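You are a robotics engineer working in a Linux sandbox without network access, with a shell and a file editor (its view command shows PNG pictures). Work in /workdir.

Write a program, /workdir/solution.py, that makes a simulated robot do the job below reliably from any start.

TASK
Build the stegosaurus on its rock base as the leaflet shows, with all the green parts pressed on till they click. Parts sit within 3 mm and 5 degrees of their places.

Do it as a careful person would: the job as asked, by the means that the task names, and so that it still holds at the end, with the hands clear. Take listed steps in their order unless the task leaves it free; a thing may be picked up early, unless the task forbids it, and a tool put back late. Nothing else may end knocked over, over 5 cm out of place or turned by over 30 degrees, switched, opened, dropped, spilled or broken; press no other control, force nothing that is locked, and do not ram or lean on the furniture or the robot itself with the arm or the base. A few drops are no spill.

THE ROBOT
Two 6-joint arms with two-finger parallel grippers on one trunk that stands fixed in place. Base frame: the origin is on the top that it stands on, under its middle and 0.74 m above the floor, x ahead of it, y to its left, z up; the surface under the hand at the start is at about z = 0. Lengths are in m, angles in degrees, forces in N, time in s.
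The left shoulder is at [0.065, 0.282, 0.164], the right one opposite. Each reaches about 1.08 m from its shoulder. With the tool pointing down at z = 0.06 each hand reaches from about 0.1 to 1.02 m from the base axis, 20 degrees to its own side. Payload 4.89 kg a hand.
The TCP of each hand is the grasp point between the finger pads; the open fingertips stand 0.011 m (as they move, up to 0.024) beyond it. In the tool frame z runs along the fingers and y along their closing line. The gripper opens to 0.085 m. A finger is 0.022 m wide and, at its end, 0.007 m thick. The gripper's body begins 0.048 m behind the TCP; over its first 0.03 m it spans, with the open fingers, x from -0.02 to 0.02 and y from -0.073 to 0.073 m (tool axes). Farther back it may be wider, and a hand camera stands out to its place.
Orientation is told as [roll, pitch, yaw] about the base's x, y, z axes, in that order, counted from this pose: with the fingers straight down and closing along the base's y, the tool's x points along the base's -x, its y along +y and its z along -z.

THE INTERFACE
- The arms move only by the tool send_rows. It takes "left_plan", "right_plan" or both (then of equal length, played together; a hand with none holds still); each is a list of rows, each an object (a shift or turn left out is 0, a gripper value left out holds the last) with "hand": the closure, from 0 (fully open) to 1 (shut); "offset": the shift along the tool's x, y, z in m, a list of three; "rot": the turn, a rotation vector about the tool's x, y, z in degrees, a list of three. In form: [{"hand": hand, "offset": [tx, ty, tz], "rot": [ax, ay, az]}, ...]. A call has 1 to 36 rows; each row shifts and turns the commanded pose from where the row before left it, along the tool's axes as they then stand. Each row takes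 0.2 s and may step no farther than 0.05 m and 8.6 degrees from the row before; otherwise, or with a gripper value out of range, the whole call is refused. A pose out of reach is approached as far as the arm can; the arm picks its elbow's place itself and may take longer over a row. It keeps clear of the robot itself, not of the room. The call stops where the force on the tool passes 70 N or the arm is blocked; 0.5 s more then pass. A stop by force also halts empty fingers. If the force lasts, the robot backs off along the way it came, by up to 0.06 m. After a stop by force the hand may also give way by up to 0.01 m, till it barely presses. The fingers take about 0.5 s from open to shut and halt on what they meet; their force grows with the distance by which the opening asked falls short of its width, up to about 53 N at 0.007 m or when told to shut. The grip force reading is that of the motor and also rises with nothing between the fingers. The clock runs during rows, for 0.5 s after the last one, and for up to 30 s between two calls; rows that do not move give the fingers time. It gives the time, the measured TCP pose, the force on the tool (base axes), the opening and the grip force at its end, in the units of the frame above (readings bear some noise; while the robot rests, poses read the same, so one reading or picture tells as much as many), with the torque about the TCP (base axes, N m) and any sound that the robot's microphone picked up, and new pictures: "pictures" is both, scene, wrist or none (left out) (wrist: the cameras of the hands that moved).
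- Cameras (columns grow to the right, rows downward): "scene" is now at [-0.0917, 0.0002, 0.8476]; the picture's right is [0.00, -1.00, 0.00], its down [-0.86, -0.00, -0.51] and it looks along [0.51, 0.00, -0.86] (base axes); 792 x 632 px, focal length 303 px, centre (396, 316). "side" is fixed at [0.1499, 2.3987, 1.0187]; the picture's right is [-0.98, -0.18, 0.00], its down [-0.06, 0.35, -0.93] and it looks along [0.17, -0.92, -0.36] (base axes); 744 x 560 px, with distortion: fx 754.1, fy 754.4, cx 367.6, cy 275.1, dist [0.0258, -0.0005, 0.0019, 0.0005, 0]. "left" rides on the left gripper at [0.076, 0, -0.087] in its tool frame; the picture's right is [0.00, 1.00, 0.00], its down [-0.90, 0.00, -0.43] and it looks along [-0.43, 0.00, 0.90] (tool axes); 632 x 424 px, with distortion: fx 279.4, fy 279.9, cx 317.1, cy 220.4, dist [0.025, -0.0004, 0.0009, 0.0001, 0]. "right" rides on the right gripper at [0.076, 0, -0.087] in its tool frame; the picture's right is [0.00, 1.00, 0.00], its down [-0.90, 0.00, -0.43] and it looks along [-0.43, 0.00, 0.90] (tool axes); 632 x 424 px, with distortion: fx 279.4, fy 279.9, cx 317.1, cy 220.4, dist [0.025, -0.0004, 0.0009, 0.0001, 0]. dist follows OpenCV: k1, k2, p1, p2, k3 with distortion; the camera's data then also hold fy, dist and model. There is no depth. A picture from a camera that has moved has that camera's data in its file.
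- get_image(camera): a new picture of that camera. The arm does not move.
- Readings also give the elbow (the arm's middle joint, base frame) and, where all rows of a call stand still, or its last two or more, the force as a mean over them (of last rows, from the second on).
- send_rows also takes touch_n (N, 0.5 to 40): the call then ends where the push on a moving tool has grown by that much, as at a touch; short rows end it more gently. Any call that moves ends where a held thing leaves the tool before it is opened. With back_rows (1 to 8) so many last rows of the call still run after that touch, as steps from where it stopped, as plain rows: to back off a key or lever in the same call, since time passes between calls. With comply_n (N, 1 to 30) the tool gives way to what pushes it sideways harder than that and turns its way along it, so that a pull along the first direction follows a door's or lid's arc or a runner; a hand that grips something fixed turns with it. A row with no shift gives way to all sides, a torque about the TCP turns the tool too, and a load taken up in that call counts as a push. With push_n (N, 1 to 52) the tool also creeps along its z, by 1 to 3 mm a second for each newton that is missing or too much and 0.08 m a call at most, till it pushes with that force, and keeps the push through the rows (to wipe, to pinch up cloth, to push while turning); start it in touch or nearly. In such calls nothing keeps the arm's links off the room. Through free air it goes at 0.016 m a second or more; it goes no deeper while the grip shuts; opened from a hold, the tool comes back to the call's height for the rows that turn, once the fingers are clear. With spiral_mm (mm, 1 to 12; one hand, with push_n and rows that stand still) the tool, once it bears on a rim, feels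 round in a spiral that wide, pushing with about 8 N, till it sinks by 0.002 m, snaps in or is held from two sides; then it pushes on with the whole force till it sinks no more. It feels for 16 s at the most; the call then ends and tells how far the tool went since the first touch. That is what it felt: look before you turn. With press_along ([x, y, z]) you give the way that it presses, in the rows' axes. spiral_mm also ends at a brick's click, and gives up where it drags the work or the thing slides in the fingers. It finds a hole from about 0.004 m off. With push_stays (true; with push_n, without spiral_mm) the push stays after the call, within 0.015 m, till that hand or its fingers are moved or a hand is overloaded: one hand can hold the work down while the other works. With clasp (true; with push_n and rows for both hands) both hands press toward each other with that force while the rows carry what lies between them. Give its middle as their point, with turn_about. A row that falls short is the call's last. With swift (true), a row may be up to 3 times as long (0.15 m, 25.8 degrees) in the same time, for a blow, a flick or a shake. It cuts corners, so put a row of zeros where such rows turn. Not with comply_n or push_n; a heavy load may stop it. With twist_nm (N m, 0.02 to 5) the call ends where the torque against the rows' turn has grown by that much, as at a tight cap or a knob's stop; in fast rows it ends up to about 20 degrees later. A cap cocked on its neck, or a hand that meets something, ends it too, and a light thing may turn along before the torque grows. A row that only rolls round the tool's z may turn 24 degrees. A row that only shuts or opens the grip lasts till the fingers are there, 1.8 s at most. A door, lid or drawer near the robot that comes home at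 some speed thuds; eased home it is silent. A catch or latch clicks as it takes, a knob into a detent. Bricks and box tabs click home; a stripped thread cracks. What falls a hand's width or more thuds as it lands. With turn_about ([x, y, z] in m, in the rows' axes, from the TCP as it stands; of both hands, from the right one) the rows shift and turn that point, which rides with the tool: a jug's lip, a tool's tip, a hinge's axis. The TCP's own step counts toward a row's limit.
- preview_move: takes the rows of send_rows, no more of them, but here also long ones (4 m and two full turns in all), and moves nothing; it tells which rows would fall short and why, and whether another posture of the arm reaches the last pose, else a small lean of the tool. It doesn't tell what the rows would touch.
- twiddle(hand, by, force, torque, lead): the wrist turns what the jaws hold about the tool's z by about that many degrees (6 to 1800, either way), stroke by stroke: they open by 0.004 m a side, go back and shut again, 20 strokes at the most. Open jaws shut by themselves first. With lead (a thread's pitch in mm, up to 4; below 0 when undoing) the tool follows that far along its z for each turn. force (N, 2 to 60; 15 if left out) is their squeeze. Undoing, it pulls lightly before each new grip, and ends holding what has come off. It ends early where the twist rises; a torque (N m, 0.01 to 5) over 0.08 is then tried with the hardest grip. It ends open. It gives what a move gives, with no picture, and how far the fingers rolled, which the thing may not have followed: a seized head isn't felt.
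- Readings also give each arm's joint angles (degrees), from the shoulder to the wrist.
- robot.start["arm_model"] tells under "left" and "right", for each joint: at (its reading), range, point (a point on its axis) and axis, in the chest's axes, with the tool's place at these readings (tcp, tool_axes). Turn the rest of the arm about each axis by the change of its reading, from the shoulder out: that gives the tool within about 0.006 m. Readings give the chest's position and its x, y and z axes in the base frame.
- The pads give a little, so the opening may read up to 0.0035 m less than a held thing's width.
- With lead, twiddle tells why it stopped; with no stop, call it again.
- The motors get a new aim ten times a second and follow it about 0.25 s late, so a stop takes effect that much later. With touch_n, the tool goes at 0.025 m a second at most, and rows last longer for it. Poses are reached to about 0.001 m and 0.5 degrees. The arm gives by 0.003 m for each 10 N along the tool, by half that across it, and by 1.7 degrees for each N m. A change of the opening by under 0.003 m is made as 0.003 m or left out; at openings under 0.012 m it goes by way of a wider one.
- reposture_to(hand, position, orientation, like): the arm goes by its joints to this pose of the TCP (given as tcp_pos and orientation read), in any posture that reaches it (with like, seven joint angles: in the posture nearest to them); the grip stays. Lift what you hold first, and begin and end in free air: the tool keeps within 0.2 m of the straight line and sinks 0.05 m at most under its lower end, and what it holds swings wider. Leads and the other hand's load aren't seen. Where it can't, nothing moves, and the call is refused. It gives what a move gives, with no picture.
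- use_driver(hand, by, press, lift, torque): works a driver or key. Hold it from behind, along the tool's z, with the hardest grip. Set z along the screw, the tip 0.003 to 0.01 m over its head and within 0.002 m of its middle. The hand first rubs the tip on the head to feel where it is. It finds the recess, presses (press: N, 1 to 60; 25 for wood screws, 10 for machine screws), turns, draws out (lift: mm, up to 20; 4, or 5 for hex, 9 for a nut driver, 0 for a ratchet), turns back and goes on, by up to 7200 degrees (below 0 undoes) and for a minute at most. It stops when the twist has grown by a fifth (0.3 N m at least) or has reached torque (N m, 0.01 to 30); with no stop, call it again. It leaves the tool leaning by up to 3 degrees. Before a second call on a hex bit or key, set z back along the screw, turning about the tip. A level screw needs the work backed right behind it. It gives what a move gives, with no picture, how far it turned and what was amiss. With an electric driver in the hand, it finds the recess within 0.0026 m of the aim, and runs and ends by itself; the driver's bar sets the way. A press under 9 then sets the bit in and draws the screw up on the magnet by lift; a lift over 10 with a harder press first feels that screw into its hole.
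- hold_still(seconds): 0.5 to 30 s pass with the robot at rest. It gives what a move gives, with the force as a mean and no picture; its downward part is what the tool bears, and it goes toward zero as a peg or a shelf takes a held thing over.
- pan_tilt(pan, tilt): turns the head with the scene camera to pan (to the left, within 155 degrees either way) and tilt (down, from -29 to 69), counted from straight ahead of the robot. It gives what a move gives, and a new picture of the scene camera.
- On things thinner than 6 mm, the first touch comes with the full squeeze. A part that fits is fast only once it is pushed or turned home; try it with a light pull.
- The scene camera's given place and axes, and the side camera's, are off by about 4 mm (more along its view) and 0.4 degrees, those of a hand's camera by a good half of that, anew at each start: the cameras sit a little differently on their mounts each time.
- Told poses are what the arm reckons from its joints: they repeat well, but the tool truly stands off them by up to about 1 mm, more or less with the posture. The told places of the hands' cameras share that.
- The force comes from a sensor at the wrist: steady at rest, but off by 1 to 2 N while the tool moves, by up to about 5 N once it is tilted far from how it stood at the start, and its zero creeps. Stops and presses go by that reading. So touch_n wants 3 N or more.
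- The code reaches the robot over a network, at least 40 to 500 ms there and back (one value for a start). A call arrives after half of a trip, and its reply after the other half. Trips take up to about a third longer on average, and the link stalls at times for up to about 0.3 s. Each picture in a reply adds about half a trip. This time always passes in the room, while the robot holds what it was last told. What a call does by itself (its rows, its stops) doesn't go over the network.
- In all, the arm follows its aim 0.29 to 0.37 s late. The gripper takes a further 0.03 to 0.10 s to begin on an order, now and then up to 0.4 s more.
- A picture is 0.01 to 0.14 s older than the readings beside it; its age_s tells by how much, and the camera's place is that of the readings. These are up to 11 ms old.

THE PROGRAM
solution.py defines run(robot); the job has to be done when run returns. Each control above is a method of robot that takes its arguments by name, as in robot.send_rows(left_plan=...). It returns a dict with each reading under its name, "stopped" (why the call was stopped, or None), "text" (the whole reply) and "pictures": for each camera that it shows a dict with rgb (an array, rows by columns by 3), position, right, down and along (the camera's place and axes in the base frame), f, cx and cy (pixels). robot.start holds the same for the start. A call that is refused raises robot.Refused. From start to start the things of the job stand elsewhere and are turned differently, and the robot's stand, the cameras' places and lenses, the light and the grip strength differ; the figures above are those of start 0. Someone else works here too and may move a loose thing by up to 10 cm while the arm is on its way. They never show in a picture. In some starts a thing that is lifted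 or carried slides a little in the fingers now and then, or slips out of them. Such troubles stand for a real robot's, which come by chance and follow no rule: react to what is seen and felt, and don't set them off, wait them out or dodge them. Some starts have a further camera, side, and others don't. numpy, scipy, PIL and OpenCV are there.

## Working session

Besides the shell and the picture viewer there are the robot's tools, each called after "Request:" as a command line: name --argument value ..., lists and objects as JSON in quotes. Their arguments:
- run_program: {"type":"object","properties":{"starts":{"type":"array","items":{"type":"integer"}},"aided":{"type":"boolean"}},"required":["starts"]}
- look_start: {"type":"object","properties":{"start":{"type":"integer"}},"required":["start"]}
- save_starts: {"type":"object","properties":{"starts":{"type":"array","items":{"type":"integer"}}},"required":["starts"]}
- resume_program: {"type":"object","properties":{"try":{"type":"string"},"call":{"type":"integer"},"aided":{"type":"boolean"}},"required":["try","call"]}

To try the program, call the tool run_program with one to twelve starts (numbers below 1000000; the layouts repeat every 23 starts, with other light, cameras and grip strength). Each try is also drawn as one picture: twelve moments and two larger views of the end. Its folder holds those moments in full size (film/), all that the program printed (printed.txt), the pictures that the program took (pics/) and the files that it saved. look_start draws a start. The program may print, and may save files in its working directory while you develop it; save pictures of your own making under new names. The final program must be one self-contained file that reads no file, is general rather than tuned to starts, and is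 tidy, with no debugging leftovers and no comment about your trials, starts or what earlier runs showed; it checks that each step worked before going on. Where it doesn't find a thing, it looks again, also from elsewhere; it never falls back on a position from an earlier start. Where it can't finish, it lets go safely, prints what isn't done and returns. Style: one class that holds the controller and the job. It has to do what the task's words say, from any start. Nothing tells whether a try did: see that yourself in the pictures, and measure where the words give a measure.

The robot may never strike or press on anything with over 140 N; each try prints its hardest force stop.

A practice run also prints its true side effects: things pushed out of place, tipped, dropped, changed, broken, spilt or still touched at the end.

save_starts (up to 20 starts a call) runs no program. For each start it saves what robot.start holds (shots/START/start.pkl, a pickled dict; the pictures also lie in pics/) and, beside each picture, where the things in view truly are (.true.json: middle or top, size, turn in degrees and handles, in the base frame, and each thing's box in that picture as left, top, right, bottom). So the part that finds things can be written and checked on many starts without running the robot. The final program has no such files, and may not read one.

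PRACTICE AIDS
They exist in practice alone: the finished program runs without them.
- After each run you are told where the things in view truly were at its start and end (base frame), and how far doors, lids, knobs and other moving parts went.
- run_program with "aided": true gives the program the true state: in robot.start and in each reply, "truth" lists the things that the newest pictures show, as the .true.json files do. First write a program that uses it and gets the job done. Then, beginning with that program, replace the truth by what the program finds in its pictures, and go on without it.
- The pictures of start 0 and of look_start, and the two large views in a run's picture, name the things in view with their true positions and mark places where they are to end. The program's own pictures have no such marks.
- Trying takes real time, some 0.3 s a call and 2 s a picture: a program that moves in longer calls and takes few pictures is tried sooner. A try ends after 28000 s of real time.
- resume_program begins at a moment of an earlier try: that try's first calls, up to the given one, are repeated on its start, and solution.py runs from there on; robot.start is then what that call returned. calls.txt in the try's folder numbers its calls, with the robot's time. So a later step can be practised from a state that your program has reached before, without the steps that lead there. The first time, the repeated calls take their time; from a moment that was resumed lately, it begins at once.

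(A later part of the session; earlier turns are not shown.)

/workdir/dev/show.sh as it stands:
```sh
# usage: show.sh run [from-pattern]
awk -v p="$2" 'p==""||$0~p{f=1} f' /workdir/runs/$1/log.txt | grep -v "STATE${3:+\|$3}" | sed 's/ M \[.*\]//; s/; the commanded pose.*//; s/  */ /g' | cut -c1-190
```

View /workdir/runs/031_start21/film.png

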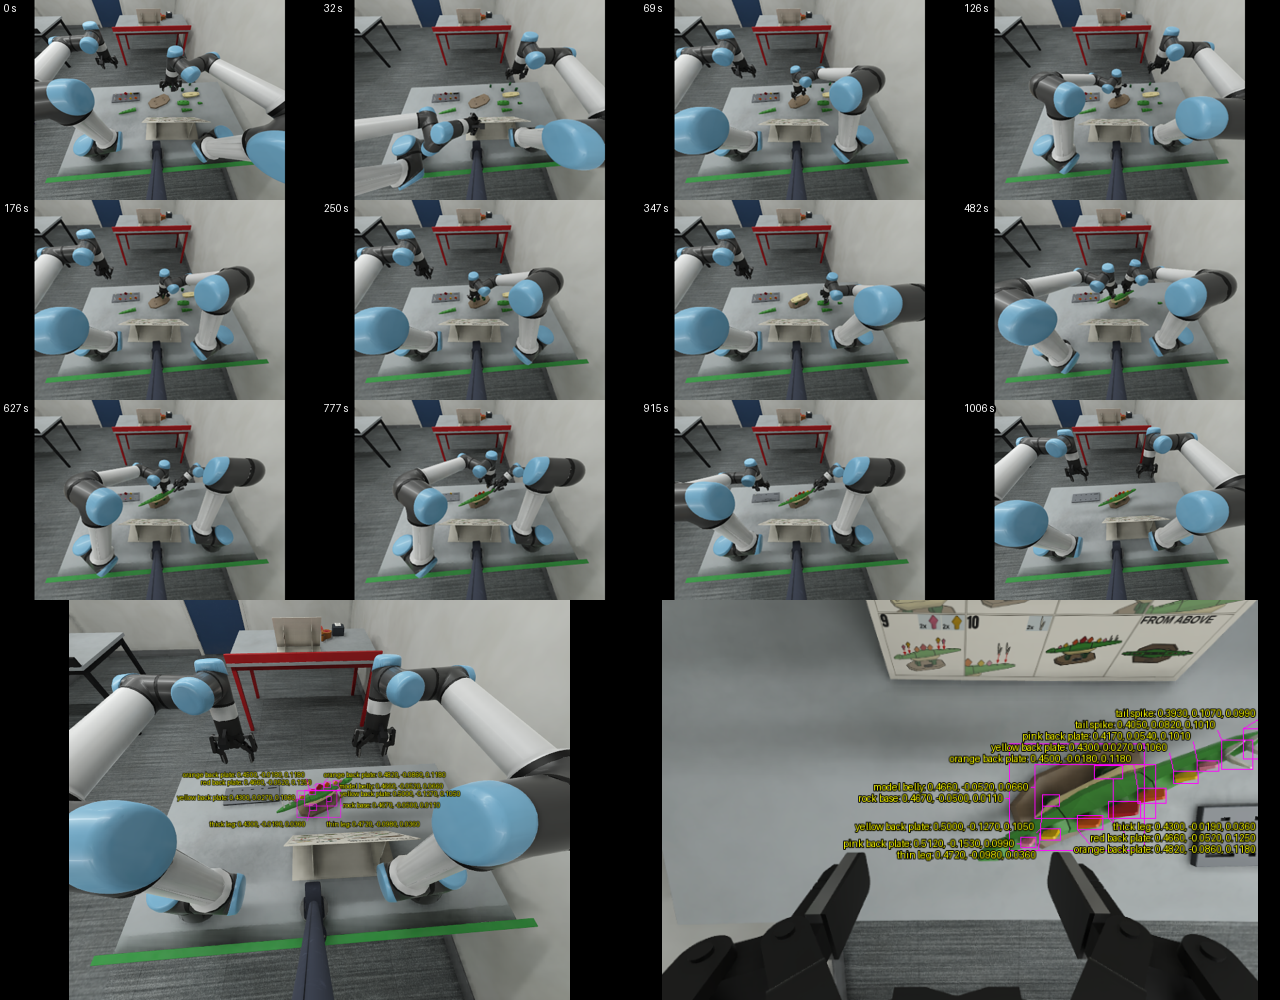

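```bash
cd /workdir; sh dev/show.sh 031_start3 'room for the tail' 'fit\|agree' | head -50; grep -h ' grasp \|=====' runs/031_start3/log.txt | tail -22; sh dev/show.sh 031_start3 'hind orange' | head -40
```

```text
[219 396] ===== room for the tail
[228 412] best rack 0.90 [ 527.17 208.17 1.09 0.02 -0.07 -103.21] d [-0.91 0.38 -0.03 -0.02 0.04 0.27]
[228 412] ASIDE orange plate [475.22 117.1 5.63 0.3 -0.63 76.8 ]
[228 412] STANDUP
[234 424] STRAY orange plate [475.28 116.85 26.33] 0.92 [475.43 116.5 5.31 -0.13 -0.02 77.11]
[235 424] grasp (0, 19) gap 7.3
[236 424] grasp (0, 19) gap 7.3
[241 433] closed left w 5 open 4.8 off [ 0.38 0.39 -0.88 -0.1 0. 0.08]
[242 434] SETDOWN left
[246 440] TEXT left stopped in row 9 (left hand): the force on the tool changed by as much as was asked
[247 442] push left 1 [187.26 138.56 -72.84 0.18 -0.12 -6.15] F [0.6, -0.3, 1.0] open 4.8
[249 445] set [379.63 29.99 1.83 0.18 -0.12 90.38]
[249 445] ===== tail
[253 452] best back 0.81 [530.11 -70.16 74.64 0.45 0.3 96.5 ] d [-0.08 -0.42 0.64 0.45 0.3 -1.76]
[255 457] push right 8 [ 535.9 -117.7 128.1 -0.4 -15.3 96.8] F [-2.0, -0.2, 8.2] open 0.0
[256 459] push right 25 [ 536. -117.7 128.1 -0.4 -15.4 96.9] F [-6.4, -0.7, 24.8] open 0.0
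[258 463] stock head [ 342. -449. 116.] 0.81 r209; spike [579. 299. 77.] 0.77 r0; spike [521. 313. 77.] 0.93 r0; pink plate [568. 250. 77.] 0.94 r0; orange plate [510. 264. 77.] 0.95 r0; red
[259 463] grasp (0, 49) gap 16.6
[263 470] closed left w 35 open 35.3 off [-0.46 -0.17 -0.54 0.4 0. 0.2 ]
[267 476] best belly 0.89 [529.86 -69.12 50.19 0.09 -0.16 96.84] d [ 1.06 0.13 0.19 0.09 -0.16 0.34]
[270 484] push left 6 [-0.18 0.28 1.16 0.02 0.01 0.17] F [0.3, -0.5, 5.2] open 35.3
[271 486] push left 26 [-0.5 0.01 0.82 0.02 0.41 0.07] F [-5.1, 3.0, 25.8] open 35.3
[272 488] push left 1 [-0.54 0.62 1.49 0.02 0.21 0.17] F [0.9, 0.4, 1.1] open 35.3
[277 497] push left 8 [520.6 10.6 124.6 -0.3 -0.1 -83.1] F [0.8, 0.2, 7.8] open 0.0
[278 500] TEXT left heard: snap
[278 500] push left 30 [520.7 10.8 123.1 -0.2 -0.3 -83.1] F [-7.1, 8.2, 31.0] open 0.0
[279 502] push left 1 [520.5 9.6 123.9 -0.4 0.1 -83.1] F [0.5, -0.3, 1.4] open 0.0
[281 505] best belly 0.95 [530.5 -68.95 50.46 0.13 -0.19 97.44] d [ 0.1 -0.65 0.27 0.04 -0.02 0.6 ]
[281 505] ===== head
[286 513] best back 0.72 [529.84 -69.37 73.97 -0.29 -0.1 96.62] d [-0.33 0.71 -0.03 -0.29 -0.1 -0.82]
[288 518] push left 8 [524.5 -23.1 127.8 0.4 -15.2 -83.4] F [-1.5, -0.6, 7.6] open 0.0
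[289 520] push left 50 [524.5 -23. 127.6 0.4 -15.5 -83.4] F [-12.0, 4.6, 50.5] open 0.0
[291 525] stock spike [579. 299. 77.] 0.77 r0; spike [521. 313. 77.] 0.93 r0; pink plate [568. 250. 77.] 0.94 r0; orange plate [510. 264. 77.] 0.95 r0; red plate [556. 201. 77.] 0.87 r0; pin
[292 525] grasp (0, 38) gap 168.8
[296 531] closed right w 24 open 23.9 off [-0.12 0.19 -0.47 0.1 0.6 -0.03]
[300 538] best neck 0.90 [ 539.46 -140.43 74.41 0.02 0.1 96.77] d [-0.7 -1.36 0.41 0.02 0.1 0.15]
[303 544] push right 6 [ 0.12 -0.03 6.06 0.18 -0.06 0.29] F [-0.2, -0.7, 5.7] open 23.9
[304 552] rock right 18 [ 0.09 -0.35 2.95 0.18 0.14 0.19] F [-2.1, -2.0, 17.9] open 23.9
[305 560] rock right 18 [-0.11 -0.21 1.97 0.38 -0.07 0.29] F [-1.7, -1.9, 17.4] open 23.9
[306 562] push right 1 [-0.08 0.38 2.16 0.18 0.04 0.19] F [2.2, -1.5, 1.8] open 23.9
[311 571] push right 8 [ 548.9 -217.7 126.3 -0.3 -0.4 96.9] F [-2.4, 1.6, 8.5] open 0.0
[312 574] push right 30 [ 550.2 -217.4 125.7 -0.5 -0.6 96.9] F [-4.5, 0.4, 31.7] open 0.0
[313 576] TEXT right heard: snap
[313 576] push right 40 [ 549.1 -217.9 122.6 -0.3 -0.6 97. ] F [-8.4, -0.2, 39.7] open 0.0
[314 578] push right 1 [ 548.7 -218.1 123.4 -0.2 -0.2 96.9] F [0.4, -0.6, 0.2] open 0.0
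[316 581] best neck 0.93 [ 540.17 -141.29 74.52 0.03 0.1 96.72] d [-0.94 -0.61 0.11 0.02 0. -0.05]
[316 581] ===== front orange plate
[323 593] STANDUP
[329 605] STRAY orange plate [379.7 29.95 22.53] 0.84 [379.22 29.29 -0.01 0.08 -0.01 -89.51]
[330 605] grasp (0, 19) gap 50.4
[259 463]   grasp (0, 49) gap 16.6
[281 505] ===== head
[292 525]   grasp (0, 38) gap 168.8
[316 581] ===== front orange plate
[330 605]   grasp (0, 19) gap 50.4
[331 605]   grasp (0, 19) gap 50.4
[355 650] ===== red plate
[358 653]   grasp (0, 19) gap 7.6
[375 688] ===== hind orange plate
[378 692]   grasp (0, 19) gap 7.5
[395 726] ===== pink neck plate
[398 729]   grasp (0, 19) gap 7.4
[415 768] ===== yellow neck plate
[418 772]   grasp (-15, 19) gap 6.6
[435 808] ===== yellow tail plate
[438 812]   grasp (-15, 19) gap 7.2
[454 843] ===== pink tail plate
[457 847]   grasp (0, 19) gap 7.7
[473 877] ===== inner spike
[476 881]   grasp (0, 19) gap 8.4
[492 909] ===== outer spike
[495 912]   grasp (0, 19) gap 7.7
[375 688] ===== hind orange plate
[377 692] best rack 0.92 [ 527.23 207.26 1.12 -0.18 0. -103.22] d [-0.04 0.07 0.02 -0.04 0.1 -0.02]
[378 692] grasp (0, 19) gap 7.5
[380 696] fit orange plate 0.87 [509.98 263.06 4.66 0.28 -0.24 77.16] d [ 0.25 -0.31 -0.95 -0.01 -0.03 0.19] 
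[380 696] fit orange plate agree 0.77 [510.06 263.1 4.62 0.3 -0.25 77.25] d [ 0.06 -0.06 -0.04 0.01 -0. 0.09] 
[383 700] closed left w 5 open 4.8 off [ 0.76 0.1 -0.46 0. 0.2 -0.24]
[387 707] fit orange plate held 0.87 [ -2.08 -0.29 38.42 -179.77 0.18 0.2 ] d [-1.25 0.11 0.23 -0.05 -0.14 0.04] 
[387 707] best back 0.86 [530.59 -69.37 74.33 -0.05 -0.28 96.73] d [-0.24 -0.4 -1.34 -0.08 -0.18 0.05]
[390 717] push left 6 [ 0.32 -0.34 6.49 -0.27 0.32 -0.43] F [0.1, -0.4, 0.3] open 4.8
[391 719] push left 9 [-0.42 -0.05 -0.61 -0.27 0.42 -0.43] F [-0.4, -0.9, 8.9] open 4.8
[392 721] push left 1 [-0.42 -0.05 -0.21 -0.27 0.42 -0.43] F [0.3, -1.7, 1.3] open 4.8
[395 726] best back 0.85 [530.37 -68.96 74.71 -0.02 -0.33 96.64] d [ 0.44 0.16 0.37 0.03 -0.05 -0.09]
[395 726] fit orange plate 0.92 [526.54 -31.62 97.31 0.04 0.01 96.47] d [-0.47 -0.51 0.31 0.04 0.01 -0.18] 
[395 726] ===== pink neck plate
[397 729] best rack 0.85 [ 527.38 206.85 1.17 -0.28 0.21 -103.11] d [ 0.37 0.24 0.05 -0.1 0.21 0.12]
[398 729] grasp (0, 19) gap 7.4
[400 734] fit pink plate 0.88 [498.51 213.67 5.21 0.53 -0.01 76.99] d [-0.06 -0.22 -0.53 -0.02 0.01 0.27] 
[400 734] fit pink plate agree 0.90 [498.53 213.54 5.29 0.55 -0.02 77.08] d [-0.13 -0.05 0.08 0.02 -0.01 0.1 ] 
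[403 738] closed left w 5 open 4.8 off [ 0.1 0.15 -0.3 -0.1 0. -0.01]
[407 745] fit pink plate held 0.94 [ -0.62 -0.33 38.39 -179.32 -0.01 -0.14] d [-0.52 -0.01 0.1 0.05 0.02 0.16] 
[407 745] best neck 0.82 [ 538.66 -139.93 74.98 0.04 -0.24 96.76] d [-0.46 -0.02 0.98 0.04 -0.24 0.11]
[410 754] push left 6 [-0.57 -0.39 8.8 -0.22 -0.09 -0.21] F [-0.1, -2.3, 6.6] open 4.8
[411 761] TEXT left the left tool went since the first touch: [0.0001, -0.0023, -0.0005] | stopped in row 3 (left hand): it sank and bears again, or is held from two sides
[411 761] spiral left 8 [-2.4 0.06 -1.4 -0.12 -0.89 0.69] F [1.4, 0.7, 1.8] open 4.8
[412 764] push left 1 [-2.41 -0.04 -1.3 -0.12 -0.89 0.69] F [1.0, 0.2, 1.0] open 4.8
[415 768] best neck 0.85 [ 538.87 -140.8 74.39 -0.03 -0.47 96.86] d [-0.89 -0.11 -0.59 -0.07 -0.23 0.1 ]
[415 768] fit pink plate 0.91 [ 543.92 -181.25 84.25 0.01 0.01 97.03] d [-0.76 -0.19 0.25 0.01 0.01 0.17] 
[415 768] ===== yellow neck plate
[417 772] best rack 0.90 [ 527.15 206.79 1.22 -0.3 0.15 -103.14] d [ 0.1 -0.2 0.06 -0.02 -0.06 -0.04]
[418 772] grasp (-15, 19) gap 6.6
[420 777] fit yellow plate 0.91 [487.04 164.68 5.34 0.1 0. 77.09] d [-0.09 -0.12 -0.34 -0.05 0.03 0.4 ] 
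[420 777] fit yellow plate agree 0.95 [487.05 164.69 5.36 0.1 0. 77.17] d [ 0.01 -0.01 0.02 -0.01 -0. 0.09] 
[423 781] closed left w 5 open 5.3 off [ 0.2 0.24 0.83 -0.26 -0. -0.21]
[427 788] fit yellow plate held 0.93 [ 4.14 -0.35 39.57 -179.4 14.83 0.26] d [-0. -0.09 0.07 0.23 0.17 0.02] 
[427 788] best neck 0.82 [ 538.68 -140.53 74.33 -0.05 -0.72 96.94] d [ 0.28 0.15 -0.05 -0.02 -0.25 0.08]
[430 797] push left 6 [ 0.17 0.54 10.28 -0.05 -0.23 -0.13] F [0.6, -0.5, 4.9] open 4.8
[431 801] TEXT left the left tool went since the first touch: [0.0008, -0.0008, -0.0105] | stopped in row 3 (left hand): it sank and bears again, or is held from two sides
[431 801] spiral left 8 [-1.1 0.14 -0.29 0.05 0.07 -0.16] F [0.6, -1.0, 1.6] open 4.8
[432 803] push left 1 [-1.2 0.15 -0.29 0.05 0.07 -0.16] F [0.8, -1.0, 0.7] open 4.8
[435 808] best neck 0.77 [ 539.05 -140.73 73.79 -0.17 -0.82 97.19] d [-0.24 -0.34 -0.55 -0.11 -0.09 0.25]
```

Request:
run_program --starts '[24,25,33,34,36,41,37,40,45,42,43,30]'

```text
start 24: the program ran to its end; ended at 1004 s after 465 calls; force stops 0; side effects: none; picture: runs/032_start24/film.png
truly, at the start (base frame, m): rock base middle [0.472, -0.059, 0.011], turned 72.0 degrees; model belly middle [0.513, -0.354, 0.016], turned 86.0 degrees; red back plate middle [0.548, 0.307, 0.03], turned 73.0 degrees; orange back plate middle [0.462, 0.228, 0.026], turned 73.0 degrees; orange back plate middle [0.505, 0.372, 0.026], turned 73.0 degrees; yellow back plate middle [0.534, 0.259, 0.023], turned 73.0 degrees; pink back plate middle [0.49, 0.324, 0.02], turned 73.0 degrees; yellow back plate middle [0.476, 0.276, 0.023], turned 73.0 degrees; pink back plate middle [0.562, 0.355, 0.02], turned 73.0 degrees; tail spike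 middle [0.519, 0.42, 0.024], turned 73.0 degrees; tail spike middle [0.577, 0.403, 0.024], turned 73.0 degrees; title plaque middle [0.519, 0.211, 0.018], turned 73.0 degrees; thin leg middle [0.617, -0.14, 0.022], turned 91.0 degrees; thin leg middle [0.58, -0.371, 0.022], turned 68.0 degrees; thick leg middle [0.514, -0.22, 0.022], turned 84.0 degrees; thick leg middle [0.585, -0.431, 0.022], turned 129.0 degrees
truly, at the end (base frame, m): rock base middle [0.475, -0.058, 0.011], turned 72.0 degrees; model belly middle [0.472, -0.058, 0.066], turned 72.0 degrees; red back plate middle [0.472, -0.058, 0.125], turned 72.0 degrees; orange back plate middle [0.484, -0.022, 0.118], turned 71.0 degrees; orange back plate middle [0.461, -0.094, 0.118], turned 72.0 degrees; yellow back plate middle [0.447, -0.137, 0.105], turned 72.0 degrees; pink back plate middle [0.438, -0.164, 0.099], turned 72.0 degrees; yellow back plate middle [0.499, 0.025, 0.106], turned 72.0 degrees; pink back plate middle [0.509, 0.053, 0.101], turned 72.0 degrees; tail spike middle [0.526, 0.108, 0.099], turned 72.0 degrees; tail spike middle [0.518, 0.082, 0.101], turned 71.0 degrees; title plaque middle [0.516, -0.073, 0.019], turned 72.0 degrees; thin leg middle [0.471, -0.105, 0.036], turned 71.0 degrees; thin leg middle [0.446, -0.097, 0.036], turned 72.0 degrees; thick leg middle [0.505, -0.022, 0.036], turned 72.0 degrees; thick leg middle [0.469, -0.01, 0.036], turned 72.0 degrees
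The stegosaurus is built.
real 1809 s

start 25: the program ran to its end; ended at 865 s after 465 calls; force stops 0; side effects: none; picture: runs/032_start25/film.png
truly, at the start (base frame, m): rock base middle [0.472, -0.062, 0.011], turned 68.0 degrees; model belly middle [0.547, -0.381, 0.016], turned 88.0 degrees; red back plate middle [0.55, 0.219, 0.03], turned 63.0 degrees; orange back plate middle [0.451, 0.158, 0.026], turned 63.0 degrees; orange back plate middle [0.519, 0.291, 0.026], turned 63.0 degrees; yellow back plate middle [0.527, 0.175, 0.023], turned 63.0 degrees; yellow back plate middle [0.474, 0.202, 0.023], turned 63.0 degrees; pink back plate middle [0.573, 0.264, 0.02], turned 63.0 degrees; tail spike middle [0.542, 0.336, 0.024], turned 63.0 degrees; tail spike middle [0.596, 0.308, 0.024], turned 63.0 degrees; title plaque middle [0.505, 0.13, 0.018], turned 63.0 degrees; thin leg middle [0.552, -0.231, 0.022], turned 58.0 degrees; thin leg middle [0.605, -0.377, 0.022], turned 98.0 degrees; thick leg middle [0.629, -0.2, 0.022], turned 70.0 degrees; thick leg middle [0.639, -0.324, 0.022], turned 120.0 degrees; model back middle [0.442, -0.299, 0.019], turned 93.0 degrees
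truly, at the end (base frame, m): rock base middle [0.473, -0.062, 0.011], turned 67.0 degrees; model belly middle [0.471, -0.062, 0.066], turned 67.0 degrees; red back plate middle [0.471, -0.062, 0.125], turned 67.0 degrees; orange back plate middle [0.486, -0.027, 0.118], turned 67.0 degrees; orange back plate middle [0.457, -0.097, 0.118], turned 67.0 degrees; yellow back plate middle [0.438, -0.139, 0.105], turned 67.0 degrees; pink back plate middle [0.428, -0.164, 0.099], turned 67.0 degrees; yellow back plate middle [0.506, 0.018, 0.106], turned 67.0 degrees; pink back plate middle [0.517, 0.045, 0.101], turned 67.0 degrees; tail spike middle [0.54, 0.099, 0.099], turned 67.0 degrees; tail spike middle [0.529, 0.073, 0.101], turned 67.0 degrees; title plaque middle [0.513, -0.081, 0.019], turned 67.0 degrees; thin leg middle [0.466, -0.109, 0.036], turned 67.0 degrees; thin leg middle [0.441, -0.099, 0.036], turned 67.0 degrees; thick leg middle [0.506, -0.029, 0.036], turned 67.0 degrees; thick leg middle [0.471, -0.014, 0.036], turned 67.0 degrees
The stegosaurus is built.
real 1544 s

start 33: the program ran to its end; ended at 1088 s after 553 calls; force stops 0; side effects: none; picture: runs/032_start33/film.png
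truly, at the start (base frame, m): rock base middle [0.482, -0.061, 0.011], turned 69.0 degrees; model belly middle [0.528, -0.343, 0.016], turned 101.0 degrees; red back plate middle [0.539, 0.303, 0.03], turned 80.0 degrees; orange back plate middle [0.463, 0.215, 0.026], turned 80.0 degrees; orange back plate middle [0.489, 0.363, 0.026], turned 80.0 degrees; yellow back plate middle [0.531, 0.254, 0.023], turned 80.0 degrees; pink back plate middle [0.48, 0.313, 0.02], turned 80.0 degrees; yellow back plate middle [0.472, 0.264, 0.023], turned 80.0 degrees; pink back plate middle [0.548, 0.352, 0.02], turned 80.0 degrees; tail spike middle [0.497, 0.412, 0.024], turned 80.0 degrees; tail spike middle [0.557, 0.402, 0.024], turned 80.0 degrees; title plaque middle [0.522, 0.205, 0.018], turned 80.0 degrees; thin leg middle [0.566, -0.215, 0.022], turned 93.0 degrees; thin leg middle [0.603, -0.401, 0.022], turned 109.0 degrees; thick leg middle [0.645, -0.286, 0.022], turned 104.0 degrees; thick leg middle [0.651, -0.443, 0.022], turned 92.0 degrees
truly, at the end (base frame, m): rock base middle [0.483, -0.062, 0.011], turned 68.0 degrees; model belly middle [0.481, -0.062, 0.066], turned 69.0 degrees; red back plate middle [0.481, -0.062, 0.125], turned 69.0 degrees; orange back plate middle [0.494, -0.026, 0.118], turned 69.0 degrees; orange back plate middle [0.467, -0.097, 0.118], turned 69.0 degrees; yellow back plate middle [0.451, -0.139, 0.105], turned 69.0 degrees; pink back plate middle [0.523, 0.048, 0.101], turned 69.0 degrees; yellow back plate middle [0.512, 0.02, 0.106], turned 69.0 degrees; pink back plate middle [0.44, -0.165, 0.099], turned 69.0 degrees; tail spike middle [0.534, 0.075, 0.101], turned 69.0 degrees; tail spike middle [0.544, 0.101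, 0.099], turned 69.0 degrees; title plaque middle [0.523, -0.079, 0.019], turned 69.0 degrees; thin leg middle [0.477, -0.109, 0.036], turned 68.0 degrees; thin leg middle [0.451, -0.099, 0.036], turned 68.0 degrees; thick leg middle [0.515, -0.027, 0.036], turned 68.0 degrees; thick leg middle [0.48, -0.013, 0.036], turned 69.0 degrees
belly, attempt 1: the belly slipped out of the fingers
tail, attempt 1: the tail is no longer where it was
The stegosaurus is built.
real 1824 s

start 34: the program ran to its end; ended at 1239 s after 607 calls; force stops 0; side effects: none; picture: runs/032_start34/film.png
truly, at the start (base frame, m): rock base middle [0.48, -0.034, 0.011], turned 77.0 degrees; model belly middle [0.507, -0.28, 0.016], turned 90.0 degrees; red back plate middle [0.541, 0.299, 0.03], turned 90.0 degrees; orange back plate middle [0.48, 0.199, 0.026], turned 90.0 degrees; orange back plate middle [0.482, 0.349, 0.026], turned 90.0 degrees; yellow back plate middle [0.541, 0.249, 0.023], turned 90.0 degrees; pink back plate middle [0.481, 0.299, 0.02], turned 90.0 degrees; yellow back plate middle [0.481, 0.249, 0.023], turned 90.0 degrees; pink back plate middle [0.542, 0.349, 0.02], turned 90.0 degrees; tail spike middle [0.482, 0.399, 0.024], turned 90.0 degrees; tail spike middle [0.542, 0.399, 0.024], turned 90.0 degrees; title plaque middle [0.54, 0.199, 0.018], turned 90.0 degrees; thin leg middle [0.649, -0.225, 0.022], turned 114.0 degrees; thin leg middle [0.62, -0.406, 0.022], turned 120.0 degrees; thick leg middle [0.603, -0.303, 0.022], turned 110.0 degrees; thick leg middle [0.496, -0.407, 0.022], turned 124.0 degrees
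truly, at the end (base frame, m): rock base middle [0.482, -0.034, 0.011], turned 76.0 degrees; model belly middle [0.48, -0.034, 0.066], turned 76.0 degrees; red back plate middle [0.48, -0.034, 0.125], turned 76.0 degrees; orange back plate middle [0.489, 0.003, 0.118], turned 76.0 degrees; orange back plate middle [0.471, -0.071, 0.118], turned 76.0 degrees; yellow back plate middle [0.461, -0.115, 0.105], turned 77.0 degrees; pink back plate middle [0.454, -0.142, 0.099], turned 77.0 degrees; yellow back plate middle [0.501, 0.05, 0.106], turned 76.0 degrees; pink back plate middle [0.508, 0.08, 0.101], turned 76.0 degrees; tail spike middle [0.515, 0.109, 0.101], turned 76.0 degrees; tail spike middle [0.522, 0.136, 0.099], turned 76.0 degrees; title plaque middle [0.524, -0.046, 0.019], turned 76.0 degrees; thin leg middle [0.482, -0.082, 0.036], turned 76.0 degrees; thin leg middle [0.456, -0.075, 0.036], turned 76.0 degrees; thick leg middle [0.472, 0.014, 0.036], turned 76.0 degrees; thick leg middle [0.509, 0.005, 0.036], turned 77.0 degrees
back, attempt 1: the back slipped out of the fingers
red plate, attempt 1: the red plate slipped out of the fingers
red plate, attempt 2: the fingers cannot get at the red plate
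The stegosaurus is built.
real 1881 s

start 36: the program ran to its end; ended at 931 s after 522 calls; force stops 0; side effects: none; picture: runs/032_start36/film.png
truly, at the start (base frame, m): rock base middle [0.448, -0.028, 0.011], turned 120.0 degrees; model belly middle [0.533, -0.298, 0.016], turned 82.0 degrees; red back plate middle [0.599, 0.268, 0.03], turned 87.0 degrees; orange back plate middle [0.534, 0.171, 0.026], turned 87.0 degrees; orange back plate middle [0.542, 0.32, 0.026], turned 87.0 degrees; yellow back plate middle [0.597, 0.218, 0.023], turned 87.0 degrees; pink back plate middle [0.539, 0.27, 0.02], turned 87.0 degrees; yellow back plate middle [0.537, 0.221, 0.023], turned 87.0 degrees; pink back plate middle [0.602, 0.317, 0.02], turned 87.0 degrees; tail spike middle [0.544, 0.37, 0.024], turned 87.0 degrees; tail spike middle [0.604, 0.367, 0.024], turned 87.0 degrees; title plaque middle [0.594, 0.168, 0.018], turned 87.0 degrees; thin leg middle [0.657, -0.265, 0.022], turned 79.0 degrees; thin leg middle [0.617, -0.381, 0.022], turned 58.0 degrees; thick leg middle [0.643, -0.332, 0.022], turned 71.0 degrees; thick leg middle [0.573, -0.478, 0.022], turned 119.0 degrees
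truly, at the end (base frame, m): rock base middle [0.449, -0.028, 0.011], turned 120.0 degrees; model belly middle [0.448, -0.03, 0.066], turned 120.0 degrees; red back plate middle [0.448, -0.03, 0.125], turned 121.0 degrees; orange back plate middle [0.467, -0.063, 0.118], turned 121.0 degrees; orange back plate middle [0.429, 0.002, 0.118], turned 121.0 degrees; yellow back plate middle [0.49, -0.102, 0.105], turned 120.0 degrees; pink back plate middle [0.504, -0.126, 0.099], turned 120.0 degrees; yellow back plate middle [0.404, 0.045, 0.106], turned 120.0 degrees; pink back plate middle [0.389, 0.071, 0.101], turned 120.0 degrees; tail spike middle [0.374, 0.097, 0.101], turned 120.0 degrees; tail spike middle [0.36, 0.121, 0.099], turned 120.0 degrees; title plaque middle [0.488, -0.007, 0.019], turned 120.0 degrees; thin leg middle [0.459, -0.076, 0.036], turned 120.0 degrees; thin leg middle [0.482, -0.062, 0.036], turned 120.0 degrees; thick leg middle [0.442, 0.018, 0.036], turned 120.0 degrees; thick leg middle [0.409, -0.001, 0.036], turned 120.0 degrees
The stegosaurus is built.
real 1638 s

start 41: the program ran to its end; ended at 861 s after 455 calls; force stops 0; side effects: sg leg3 on the floor; picture: runs/032_start41/film.png
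truly, at the start (base frame, m): rock base middle [0.477, -0.041, 0.011], turned 107.0 degrees; model belly middle [0.53, -0.381, 0.016], turned 100.0 degrees; red back plate middle [0.547, 0.268, 0.03], turned 91.0 degrees; orange back plate middle [0.489, 0.168, 0.026], turned 91.0 degrees; orange back plate middle [0.487, 0.318, 0.026], turned 91.0 degrees; yellow back plate middle [0.548, 0.218, 0.023], turned 91.0 degrees; pink back plate middle [0.487, 0.268, 0.02], turned 91.0 degrees; yellow back plate middle [0.488, 0.218, 0.023], turned 91.0 degrees; pink back plate middle [0.547, 0.318, 0.02], turned 91.0 degrees; tail spike middle [0.486, 0.368, 0.024], turned 91.0 degrees; tail spike middle [0.546, 0.368, 0.024], turned 91.0 degrees; title plaque middle [0.549, 0.168, 0.018], turned 91.0 degrees; thin leg middle [0.547, -0.198, 0.022], turned 77.0 degrees; thin leg middle [0.597, -0.41, 0.022], turned 91.0 degrees; thick leg middle [0.542, -0.256, 0.022], turned 81.0 degrees; thick leg middle [0.631, -0.471, 0.022], turned 102.0 degrees
truly, at the end (base frame, m): rock base middle [0.477, -0.041, 0.011], turned 107.0 degrees; model belly middle [0.53, -0.381, 0.016], turned 100.0 degrees; red back plate middle [0.548, 0.268, 0.03], turned 91.0 degrees; orange back plate middle [0.489, 0.168, 0.026], turned 91.0 degrees; orange back plate middle [0.487, 0.318, 0.026], turned 91.0 degrees; yellow back plate middle [0.548, 0.218, 0.023], turned 91.0 degrees; pink back plate middle [0.488, 0.268, 0.02], turned 91.0 degrees; yellow back plate middle [0.488, 0.218, 0.023], turned 91.0 degrees; pink back plate middle [0.547, 0.318, 0.02], turned 91.0 degrees; tail spike middle [0.486, 0.368, 0.024], turned 91.0 degrees; tail spike middle [0.546, 0.368, 0.024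], turned 91.0 degrees; title plaque middle [0.519, -0.03, 0.019], turned 107.0 degrees; thin leg middle [0.501, -0.082, 0.036], turned 106.0 degrees; thin leg middle [0.475, -0.09, 0.036], turned 106.0 degrees; thick leg middle [0.481, 0.006, 0.036], turned 107.0 degrees; thick leg middle [0.957, 0.746, -0.72], turned -113.0 degrees
first hind leg, attempt 1: the thick leg slipped out of the fingers
first hind leg, attempt 2: the thick leg slipped out of the fingers
first hind leg, attempt 3: the thick leg slipped out of the fingers
first hind leg, attempt 4: the stray thick leg is not to be seen
second hind leg, attempt 1: no standing thick leg is to be seen
second hind leg, attempt 2: the stray thick leg is not to be seen
second hind leg, attempt 3: no standing thick leg is to be seen
second hind leg, attempt 4: the stray thick leg is not to be seen
second hind leg, attempt 5: no standing thick leg is to be seen
second hind leg, attempt 6: the stray thick leg is not to be seen
second hind leg, attempt 7: no standing thick leg is to be seen
Stopped: no attempt worked for the second hind leg
Not fitted: second hind leg, belly, back, neck, tail, head, front orange plate, red plate, hind orange plate, pink neck plate, yellow neck plate, yellow tail plate, pink tail plate, inner spike, outer spike
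real 671 s

start 37: the program ran to its end; ended at 999 s after 544 calls; force stops 0; side effects: none; picture: runs/032_start37/film.png
truly, at the start (base frame, m): rock base middle [0.498, -0.041, 0.011], turned 88.0 degrees; model belly middle [0.527, -0.327, 0.016], turned 79.0 degrees; red back plate middle [0.583, 0.234, 0.03], turned 84.0 degrees; orange back plate middle [0.512, 0.142, 0.026], turned 84.0 degrees; orange back plate middle [0.529, 0.291, 0.026], turned 84.0 degrees; yellow back plate middle [0.577, 0.185, 0.023], turned 84.0 degrees; pink back plate middle [0.523, 0.241, 0.02], turned 84.0 degrees; yellow back plate middle [0.518, 0.191, 0.023], turned 84.0 degrees; pink back plate middle [0.589, 0.284, 0.02], turned 84.0 degrees; tail spike middle [0.535, 0.34, 0.024], turned 84.0 degrees; tail spike middle [0.594, 0.334, 0.024], turned 84.0 degrees; title plaque middle [0.572, 0.135, 0.018], turned 84.0 degrees; thin leg middle [0.612, -0.196, 0.022], turned 56.0 degrees; thin leg middle [0.605, -0.346, 0.022], turned 112.0 degrees; thick leg middle [0.562, -0.196, 0.022], turned 118.0 degrees; thick leg middle [0.569, -0.482, 0.022], turned 84.0 degrees
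truly, at the end (base frame, m): rock base middle [0.5, -0.041, 0.011], turned 87.0 degrees; model belly middle [0.498, -0.043, 0.066], turned 88.0 degrees; red back plate middle [0.498, -0.043, 0.125], turned 88.0 degrees; orange back plate middle [0.496, -0.08, 0.118], turned 87.0 degrees; orange back plate middle [0.499, -0.005, 0.118], turned 87.0 degrees; yellow back plate middle [0.494, -0.125, 0.105], turned 88.0 degrees; pink back plate middle [0.494, -0.154, 0.099], turned 88.0 degrees; yellow back plate middle [0.501, 0.044, 0.106], turned 88.0 degrees; pink back plate middle [0.502, 0.074, 0.101], turned 87.0 degrees; tail spike middle [0.503, 0.104, 0.101], turned 88.0 degrees; tail spike middle [0.505, 0.132, 0.099], turned 88.0 degrees; title plaque middle [0.544, -0.044, 0.019], turned 88.0 degrees; thin leg middle [0.482, -0.087, 0.036], turned 87.0 degrees; thin leg middle [0.509, -0.088, 0.036], turned 88.0 degrees; thick leg middle [0.481, 0.003, 0.036], turned 88.0 degrees; thick leg middle [0.519, 0.002, 0.036], turned 87.0 degrees
The stegosaurus is built.
real 1638 s

start 40: the program ran to its end; ended at 1010 s after 500 calls; force stops 0; side effects: none; picture: runs/032_start40/film.png
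truly, at the start (base frame, m): rock base middle [0.501, -0.064, 0.011], turned 107.0 degrees; model belly middle [0.533, -0.367, 0.016], turned 96.0 degrees; red back plate middle [0.524, 0.239, 0.03], turned 91.0 degrees; orange back plate middle [0.466, 0.138, 0.026], turned 91.0 degrees; orange back plate middle [0.463, 0.288, 0.026], turned 91.0 degrees; yellow back plate middle [0.525, 0.189, 0.023], turned 91.0 degrees; pink back plate middle [0.464, 0.238, 0.02], turned 91.0 degrees; yellow back plate middle [0.465, 0.188, 0.023], turned 91.0 degrees; pink back plate middle [0.523, 0.289, 0.02], turned 91.0 degrees; tail spike middle [0.462, 0.338, 0.024], turned 91.0 degrees; tail spike middle [0.522, 0.339, 0.024], turned 91.0 degrees; title plaque middle [0.526, 0.139, 0.018], turned 91.0 degrees; thin leg middle [0.602, -0.234, 0.022], turned 98.0 degrees; thin leg middle [0.624, -0.322, 0.022], turned 93.0 degrees; thick leg middle [0.65, -0.205, 0.022], turned 71.0 degrees; thick leg middle [0.603, -0.482, 0.022], turned 98.0 degrees
truly, at the end (base frame, m): rock base middle [0.502, -0.064, 0.011], turned 107.0 degrees; model belly middle [0.501, -0.066, 0.066], turned 107.0 degrees; red back plate middle [0.501, -0.066, 0.125], turned 106.0 degrees; orange back plate middle [0.512, -0.102, 0.118], turned 107.0 degrees; orange back plate middle [0.489, -0.03, 0.118], turned 106.0 degrees; yellow back plate middle [0.476, 0.017, 0.106], turned 107.0 degrees; pink back plate middle [0.532, -0.173, 0.099], turned 107.0 degrees; yellow back plate middle [0.524, -0.146, 0.105], turned 107.0 degrees; pink back plate middle [0.468, 0.046, 0.101], turned 106.0 degrees; tail spike middle [0.459, 0.075, 0.101], turned 106.0 degrees; tail spike middle [0.451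, 0.101, 0.099], turned 106.0 degrees; title plaque middle [0.545, -0.053, 0.019], turned 106.0 degrees; thin leg middle [0.526, -0.105, 0.036], turned 106.0 degrees; thin leg middle [0.501, -0.113, 0.036], turned 106.0 degrees; thick leg middle [0.506, -0.017, 0.036], turned 106.0 degrees; thick leg middle [0.47, -0.028, 0.036], turned 107.0 degrees
The stegosaurus is built.
real 1646 s

start 45: the program ran to its end; ended at 1675 s after 794 calls; force stops 0; side effects: none; picture: runs/032_start45/film.png
truly, at the start (base frame, m): rock base middle [0.452, -0.021, 0.011], turned 108.0 degrees; model belly middle [0.516, -0.27, 0.016], turned 97.0 degrees; red back plate middle [0.6, 0.323, 0.03], turned 108.0 degrees; orange back plate middle [0.574, 0.209, 0.026], turned 108.0 degrees; orange back plate middle [0.527, 0.352, 0.026], turned 108.0 degrees; yellow back plate middle [0.615, 0.275, 0.023], turned 108.0 degrees; pink back plate middle [0.543, 0.304, 0.02], turned 108.0 degrees; yellow back plate middle [0.558, 0.257, 0.023], turned 108.0 degrees; pink back plate middle [0.584, 0.37, 0.02], turned 108.0 degrees; tail spike middle [0.511, 0.399, 0.024], turned 108.0 degrees; tail spike middle [0.568, 0.418, 0.024], turned 108.0 degrees; title plaque middle [0.631, 0.228, 0.018], turned 108.0 degrees; thin leg middle [0.634, -0.245, 0.022], turned 103.0 degrees; thin leg middle [0.641, -0.359, 0.022], turned 57.0 degrees; thick leg middle [0.587, -0.303, 0.022], turned 99.0 degrees; thick leg middle [0.541, -0.443, 0.022], turned 78.0 degrees
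truly, at the end (base frame, m): rock base middle [0.453, -0.021, 0.011], turned 108.0 degrees; model belly middle [0.451, -0.022, 0.066], turned 108.0 degrees; red back plate middle [0.451, -0.022, 0.125], turned 108.0 degrees; orange back plate middle [0.44, 0.014, 0.118], turned 108.0 degrees; orange back plate middle [0.463, -0.058, 0.118], turned 108.0 degrees; yellow back plate middle [0.425, 0.061, 0.106], turned 107.0 degrees; pink back plate middle [0.416, 0.09, 0.101], turned 108.0 degrees; yellow back plate middle [0.476, -0.101, 0.105], turned 108.0 degrees; pink back plate middle [0.485, -0.128, 0.099], turned 108.0 degrees; tail spike middle [0.398, 0.145, 0.099], turned 107.0 degrees; tail spike middle [0.407, 0.118, 0.101], turned 107.0 degrees; title plaque middle [0.495, -0.009, 0.019], turned 108.0 degrees; thin leg middle [0.478, -0.061, 0.036], turned 107.0 degrees; thin leg middle [0.452, -0.07, 0.036], turned 107.0 degrees; thick leg middle [0.456, 0.026, 0.036], turned 108.0 degrees; thick leg middle [0.419, 0.015, 0.036], turned 108.0 degrees
neck, attempt 1: the neck is no longer where it was
outer spike, attempt 1: the spike slipped out of the fingers
outer spike, attempt 2: the spike slipped out of the fingers
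outer spike, attempt 3: stopped in row 2 (left hand): the held thing left the tool; the commanded pose is now the measured one
outer spike, attempt 4: the stray spike is not to be seen
outer spike, attempt 5: no spike is to be seen in the rack
outer spike, attempt 6: the stray spike is not to be seen
outer spike, attempt 7: no spike is to be seen in the rack
Stopped: no attempt worked for the outer spike
Not fitted: outer spike
real 2217 s

start 42: the program ran to its end; ended at 1028 s after 521 calls; force stops 0; side effects: none; picture: runs/032_start42/film.png
truly, at the start (base frame, m): rock base middle [0.505, -0.043, 0.011], turned 58.0 degrees; model belly middle [0.536, -0.351, 0.016], turned 84.0 degrees; red back plate middle [0.593, 0.312, 0.03], turned 108.0 degrees; orange back plate middle [0.567, 0.199, 0.026], turned 108.0 degrees; orange back plate middle [0.52, 0.341, 0.026], turned 108.0 degrees; yellow back plate middle [0.608, 0.265, 0.023], turned 108.0 degrees; pink back plate middle [0.536, 0.293, 0.02], turned 108.0 degrees; yellow back plate middle [0.551, 0.246, 0.023], turned 108.0 degrees; pink back plate middle [0.577, 0.36, 0.02], turned 108.0 degrees; tail spike middle [0.504, 0.388, 0.024], turned 108.0 degrees; tail spike middle [0.561, 0.407, 0.024], turned 108.0 degrees; title plaque middle [0.624, 0.218, 0.018], turned 108.0 degrees; thin leg middle [0.659, -0.178, 0.022], turned 102.0 degrees; thin leg middle [0.642, -0.289, 0.022], turned 69.0 degrees; thick leg middle [0.65, -0.338, 0.022], turned 109.0 degrees; thick leg middle [0.534, -0.491, 0.022], turned 90.0 degrees
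truly, at the end (base frame, m): rock base middle [0.507, -0.043, 0.011], turned 58.0 degrees; model belly middle [0.504, -0.043, 0.066], turned 58.0 degrees; red back plate middle [0.504, -0.043, 0.125], turned 57.0 degrees; orange back plate middle [0.524, -0.011, 0.118], turned 57.0 degrees; orange back plate middle [0.484, -0.075, 0.118], turned 58.0 degrees; yellow back plate middle [0.551, 0.031, 0.106], turned 58.0 degrees; pink back plate middle [0.444, -0.137, 0.099], turned 58.0 degrees; yellow back plate middle [0.46, -0.113, 0.105], turned 58.0 degrees; pink back plate middle [0.566, 0.056, 0.101], turned 58.0 degrees; tail spike middle [0.582, 0.081, 0.101], turned 57.0 degrees; tail spike middle [0.597, 0.105, 0.099], turned 58.0 degrees; title plaque middle [0.543, -0.067, 0.019], turned 57.0 degrees; thin leg middle [0.492, -0.088, 0.036], turned 58.0 degrees; thin leg middle [0.469, -0.073, 0.036], turned 58.0 degrees; thick leg middle [0.544, -0.015, 0.036], turned 57.0 degrees; thick leg middle [0.512, 0.006, 0.036], turned 58.0 degrees
back, attempt 1: the back slipped out of the fingers
The stegosaurus is built.
real 1721 s

start 43: the program ran to its end; ended at 307 s after 143 calls; force stops 0; side effects: stegosaurus leaflet is still touched; picture: runs/032_start43/film.png
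truly, at the start (base frame, m): rock base middle [0.513, -0.071, 0.011], turned 57.0 degrees; model belly middle [0.53, -0.339, 0.016], turned 78.0 degrees; red back plate middle [0.627, 0.236, 0.03], turned 101.0 degrees; orange back plate middle [0.586, 0.126, 0.026], turned 101.0 degrees; orange back plate middle [0.559, 0.274, 0.026], turned 101.0 degrees; yellow back plate middle [0.636, 0.186, 0.023], turned 101.0 degrees; pink back plate middle [0.568, 0.225, 0.02], turned 101.0 degrees; yellow back plate middle [0.577, 0.175, 0.023], turned 101.0 degrees; pink back plate middle [0.618, 0.285, 0.02], turned 101.0 degrees; tail spike middle [0.55, 0.323, 0.024], turned 101.0 degrees; tail spike middle [0.609, 0.334, 0.024], turned 101.0 degrees; title plaque middle [0.645, 0.137, 0.018], turned 101.0 degrees; thin leg middle [0.625, -0.243, 0.022], turned 109.0 degrees; thin leg middle [0.658, -0.361, 0.022], turned 107.0 degrees; thick leg middle [0.636, -0.297, 0.022], turned 85.0 degrees; thick leg middle [0.642, -0.464, 0.022], turned 112.0 degrees
truly, at the end (base frame, m): rock base middle [0.513, -0.071, 0.011], turned 57.0 degrees; model belly middle [0.53, -0.339, 0.016], turned 78.0 degrees; red back plate middle [0.627, 0.236, 0.03], turned 101.0 degrees; orange back plate middle [0.586, 0.126, 0.026], turned 101.0 degrees; orange back plate middle [0.559, 0.274, 0.026], turned 101.0 degrees; yellow back plate middle [0.636, 0.186, 0.023], turned 101.0 degrees; pink back plate middle [0.568, 0.225, 0.02], turned 101.0 degrees; yellow back plate middle [0.577, 0.175, 0.023], turned 101.0 degrees; pink back plate middle [0.618, 0.285, 0.02], turned 101.0 degrees; tail spike middle [0.55, 0.323, 0.024], turned 101.0 degrees; tail spike middle [0.609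, 0.334, 0.024], turned 101.0 degrees; title plaque middle [0.57, -0.109, 0.01], turned 64.0 degrees; thin leg middle [0.625, -0.243, 0.022], turned 109.0 degrees; thin leg middle [0.658, -0.361, 0.022], turned 107.0 degrees; thick leg middle [0.636, -0.297, 0.022], turned 85.0 degrees; thick leg middle [0.642, -0.464, 0.022], turned 112.0 degrees
plaque, attempt 1: the plaque slipped out of the fingers
plaque, attempt 2: a place is out of the left hand's reach
plaque, attempt 3: stopped in row 29 (left hand): the arm was blocked (upper arm on something outside); the commanded pose is now the measured one
plaque, attempt 4: stopped in row 2 (left hand): the arm was blocked (upper arm on something outside); the commanded pose is now the measured one
plaque, attempt 5: stopped in row 2 (left hand): the arm was blocked (upper arm on something outside); the commanded pose is now the measured one
plaque, attempt 6: stopped in row 2 (left hand): the arm was blocked (upper arm on something outside); the commanded pose is now the measured one
plaque, attempt 7: the left hand fell short
Stopped: no attempt worked for the plaque
Stopped: stopped in row 2 (left hand): the arm was blocked (upper arm on something outside); the commanded pose is now the measured one
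Not fitted: plaque, first front leg, second front leg, first hind leg, second hind leg, belly, back, neck, tail, head, front orange plate, red plate, hind orange plate, pink neck plate, yellow neck plate, yellow tail plate, pink tail plate, inner spike, outer spike
real 251 s

start 30: the program ran to its end; ended at 1843 s after 1019 calls; force stops 1, the hardest at 70 N; side effects: none; picture: runs/032_start30/film.png
truly, at the start (base frame, m): rock base middle [0.501, -0.064, 0.011], turned 71.0 degrees; model belly middle [0.544, -0.383, 0.016], turned 89.0 degrees; red back plate middle [0.554, 0.318, 0.03], turned 113.0 degrees; orange back plate middle [0.539, 0.202, 0.026], turned 113.0 degrees; orange back plate middle [0.479, 0.34, 0.026], turned 113.0 degrees; yellow back plate middle [0.574, 0.272, 0.023], turned 113.0 degrees; pink back plate middle [0.499, 0.294, 0.02], turned 113.0 degrees; yellow back plate middle [0.519, 0.248, 0.023], turned 113.0 degrees; pink back plate middle [0.534, 0.364, 0.02], turned 113.0 degrees; tail spike middle [0.459, 0.386, 0.024], turned 113.0 degrees; tail spike middle [0.514, 0.41, 0.024], turned 113.0 degrees; title plaque middle [0.594, 0.226, 0.018], turned 113.0 degrees; thin leg middle [0.655, -0.136, 0.022], turned 81.0 degrees; thin leg middle [0.64, -0.25, 0.022], turned 99.0 degrees; thick leg middle [0.629, -0.321, 0.022], turned 98.0 degrees; thick leg middle [0.616, -0.423, 0.022], turned 117.0 degrees
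truly, at the end (base frame, m): rock base middle [0.501, -0.065, 0.011], turned 70.0 degrees; model belly middle [0.499, -0.066, 0.066], turned 69.0 degrees; red back plate middle [0.499, -0.066, 0.125], turned 69.0 degrees; orange back plate middle [0.485, -0.101, 0.118], turned 69.0 degrees; orange back plate middle [0.512, -0.03, 0.118], turned 69.0 degrees; yellow back plate middle [0.469, -0.143, 0.105], turned 69.0 degrees; pink back plate middle [0.431, 0.168, 0.027], turned 95.0 degrees; yellow back plate middle [0.441, 0.118, 0.024], turned 144.0 degrees; pink back plate middle [0.459, -0.17, 0.099], turned 69.0 degrees; tail spike middle [0.425, 0.267, 0.025], turned 95.0 degrees; tail spike middle [0.478, 0.255, 0.017], turned 95.0 degrees; title plaque middle [0.542, -0.081, 0.019], turned 70.0 degrees; thin leg middle [0.471, -0.103, 0.036], turned 70.0 degrees; thin leg middle [0.496, -0.112, 0.036], turned 70.0 degrees; thick leg middle [0.532, -0.03, 0.036], turned 70.0 degrees; thick leg middle [0.497, -0.017, 0.036], turned 70.0 degrees
tail, attempt 1: the tail slipped out of the fingers
tail, attempt 2: the tail slipped out of the fingers
tail, attempt 3: the fingers did not get hold of the tail
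tail, attempt 4: the fingers did not get hold of the tail
yellow tail plate, attempt 1: no yellow plate is to be seen in the rack
yellow tail plate, attempt 2: the yellow plate will not stand
yellow tail plate, attempt 3: the fingers did not get hold of the yellow plate
yellow tail plate, attempt 4: the fingers did not get hold of the yellow plate
yellow tail plate, attempt 5: the fingers did not get hold of the yellow plate
yellow tail plate, attempt 6: the fingers did not get hold of the yellow plate
yellow tail plate, attempt 7: the fingers did not get hold of the yellow plate
Stopped: no attempt worked for the yellow tail plate
Not fitted: yellow tail plate, pink tail plate, inner spike, outer spike
real 2382 s
```

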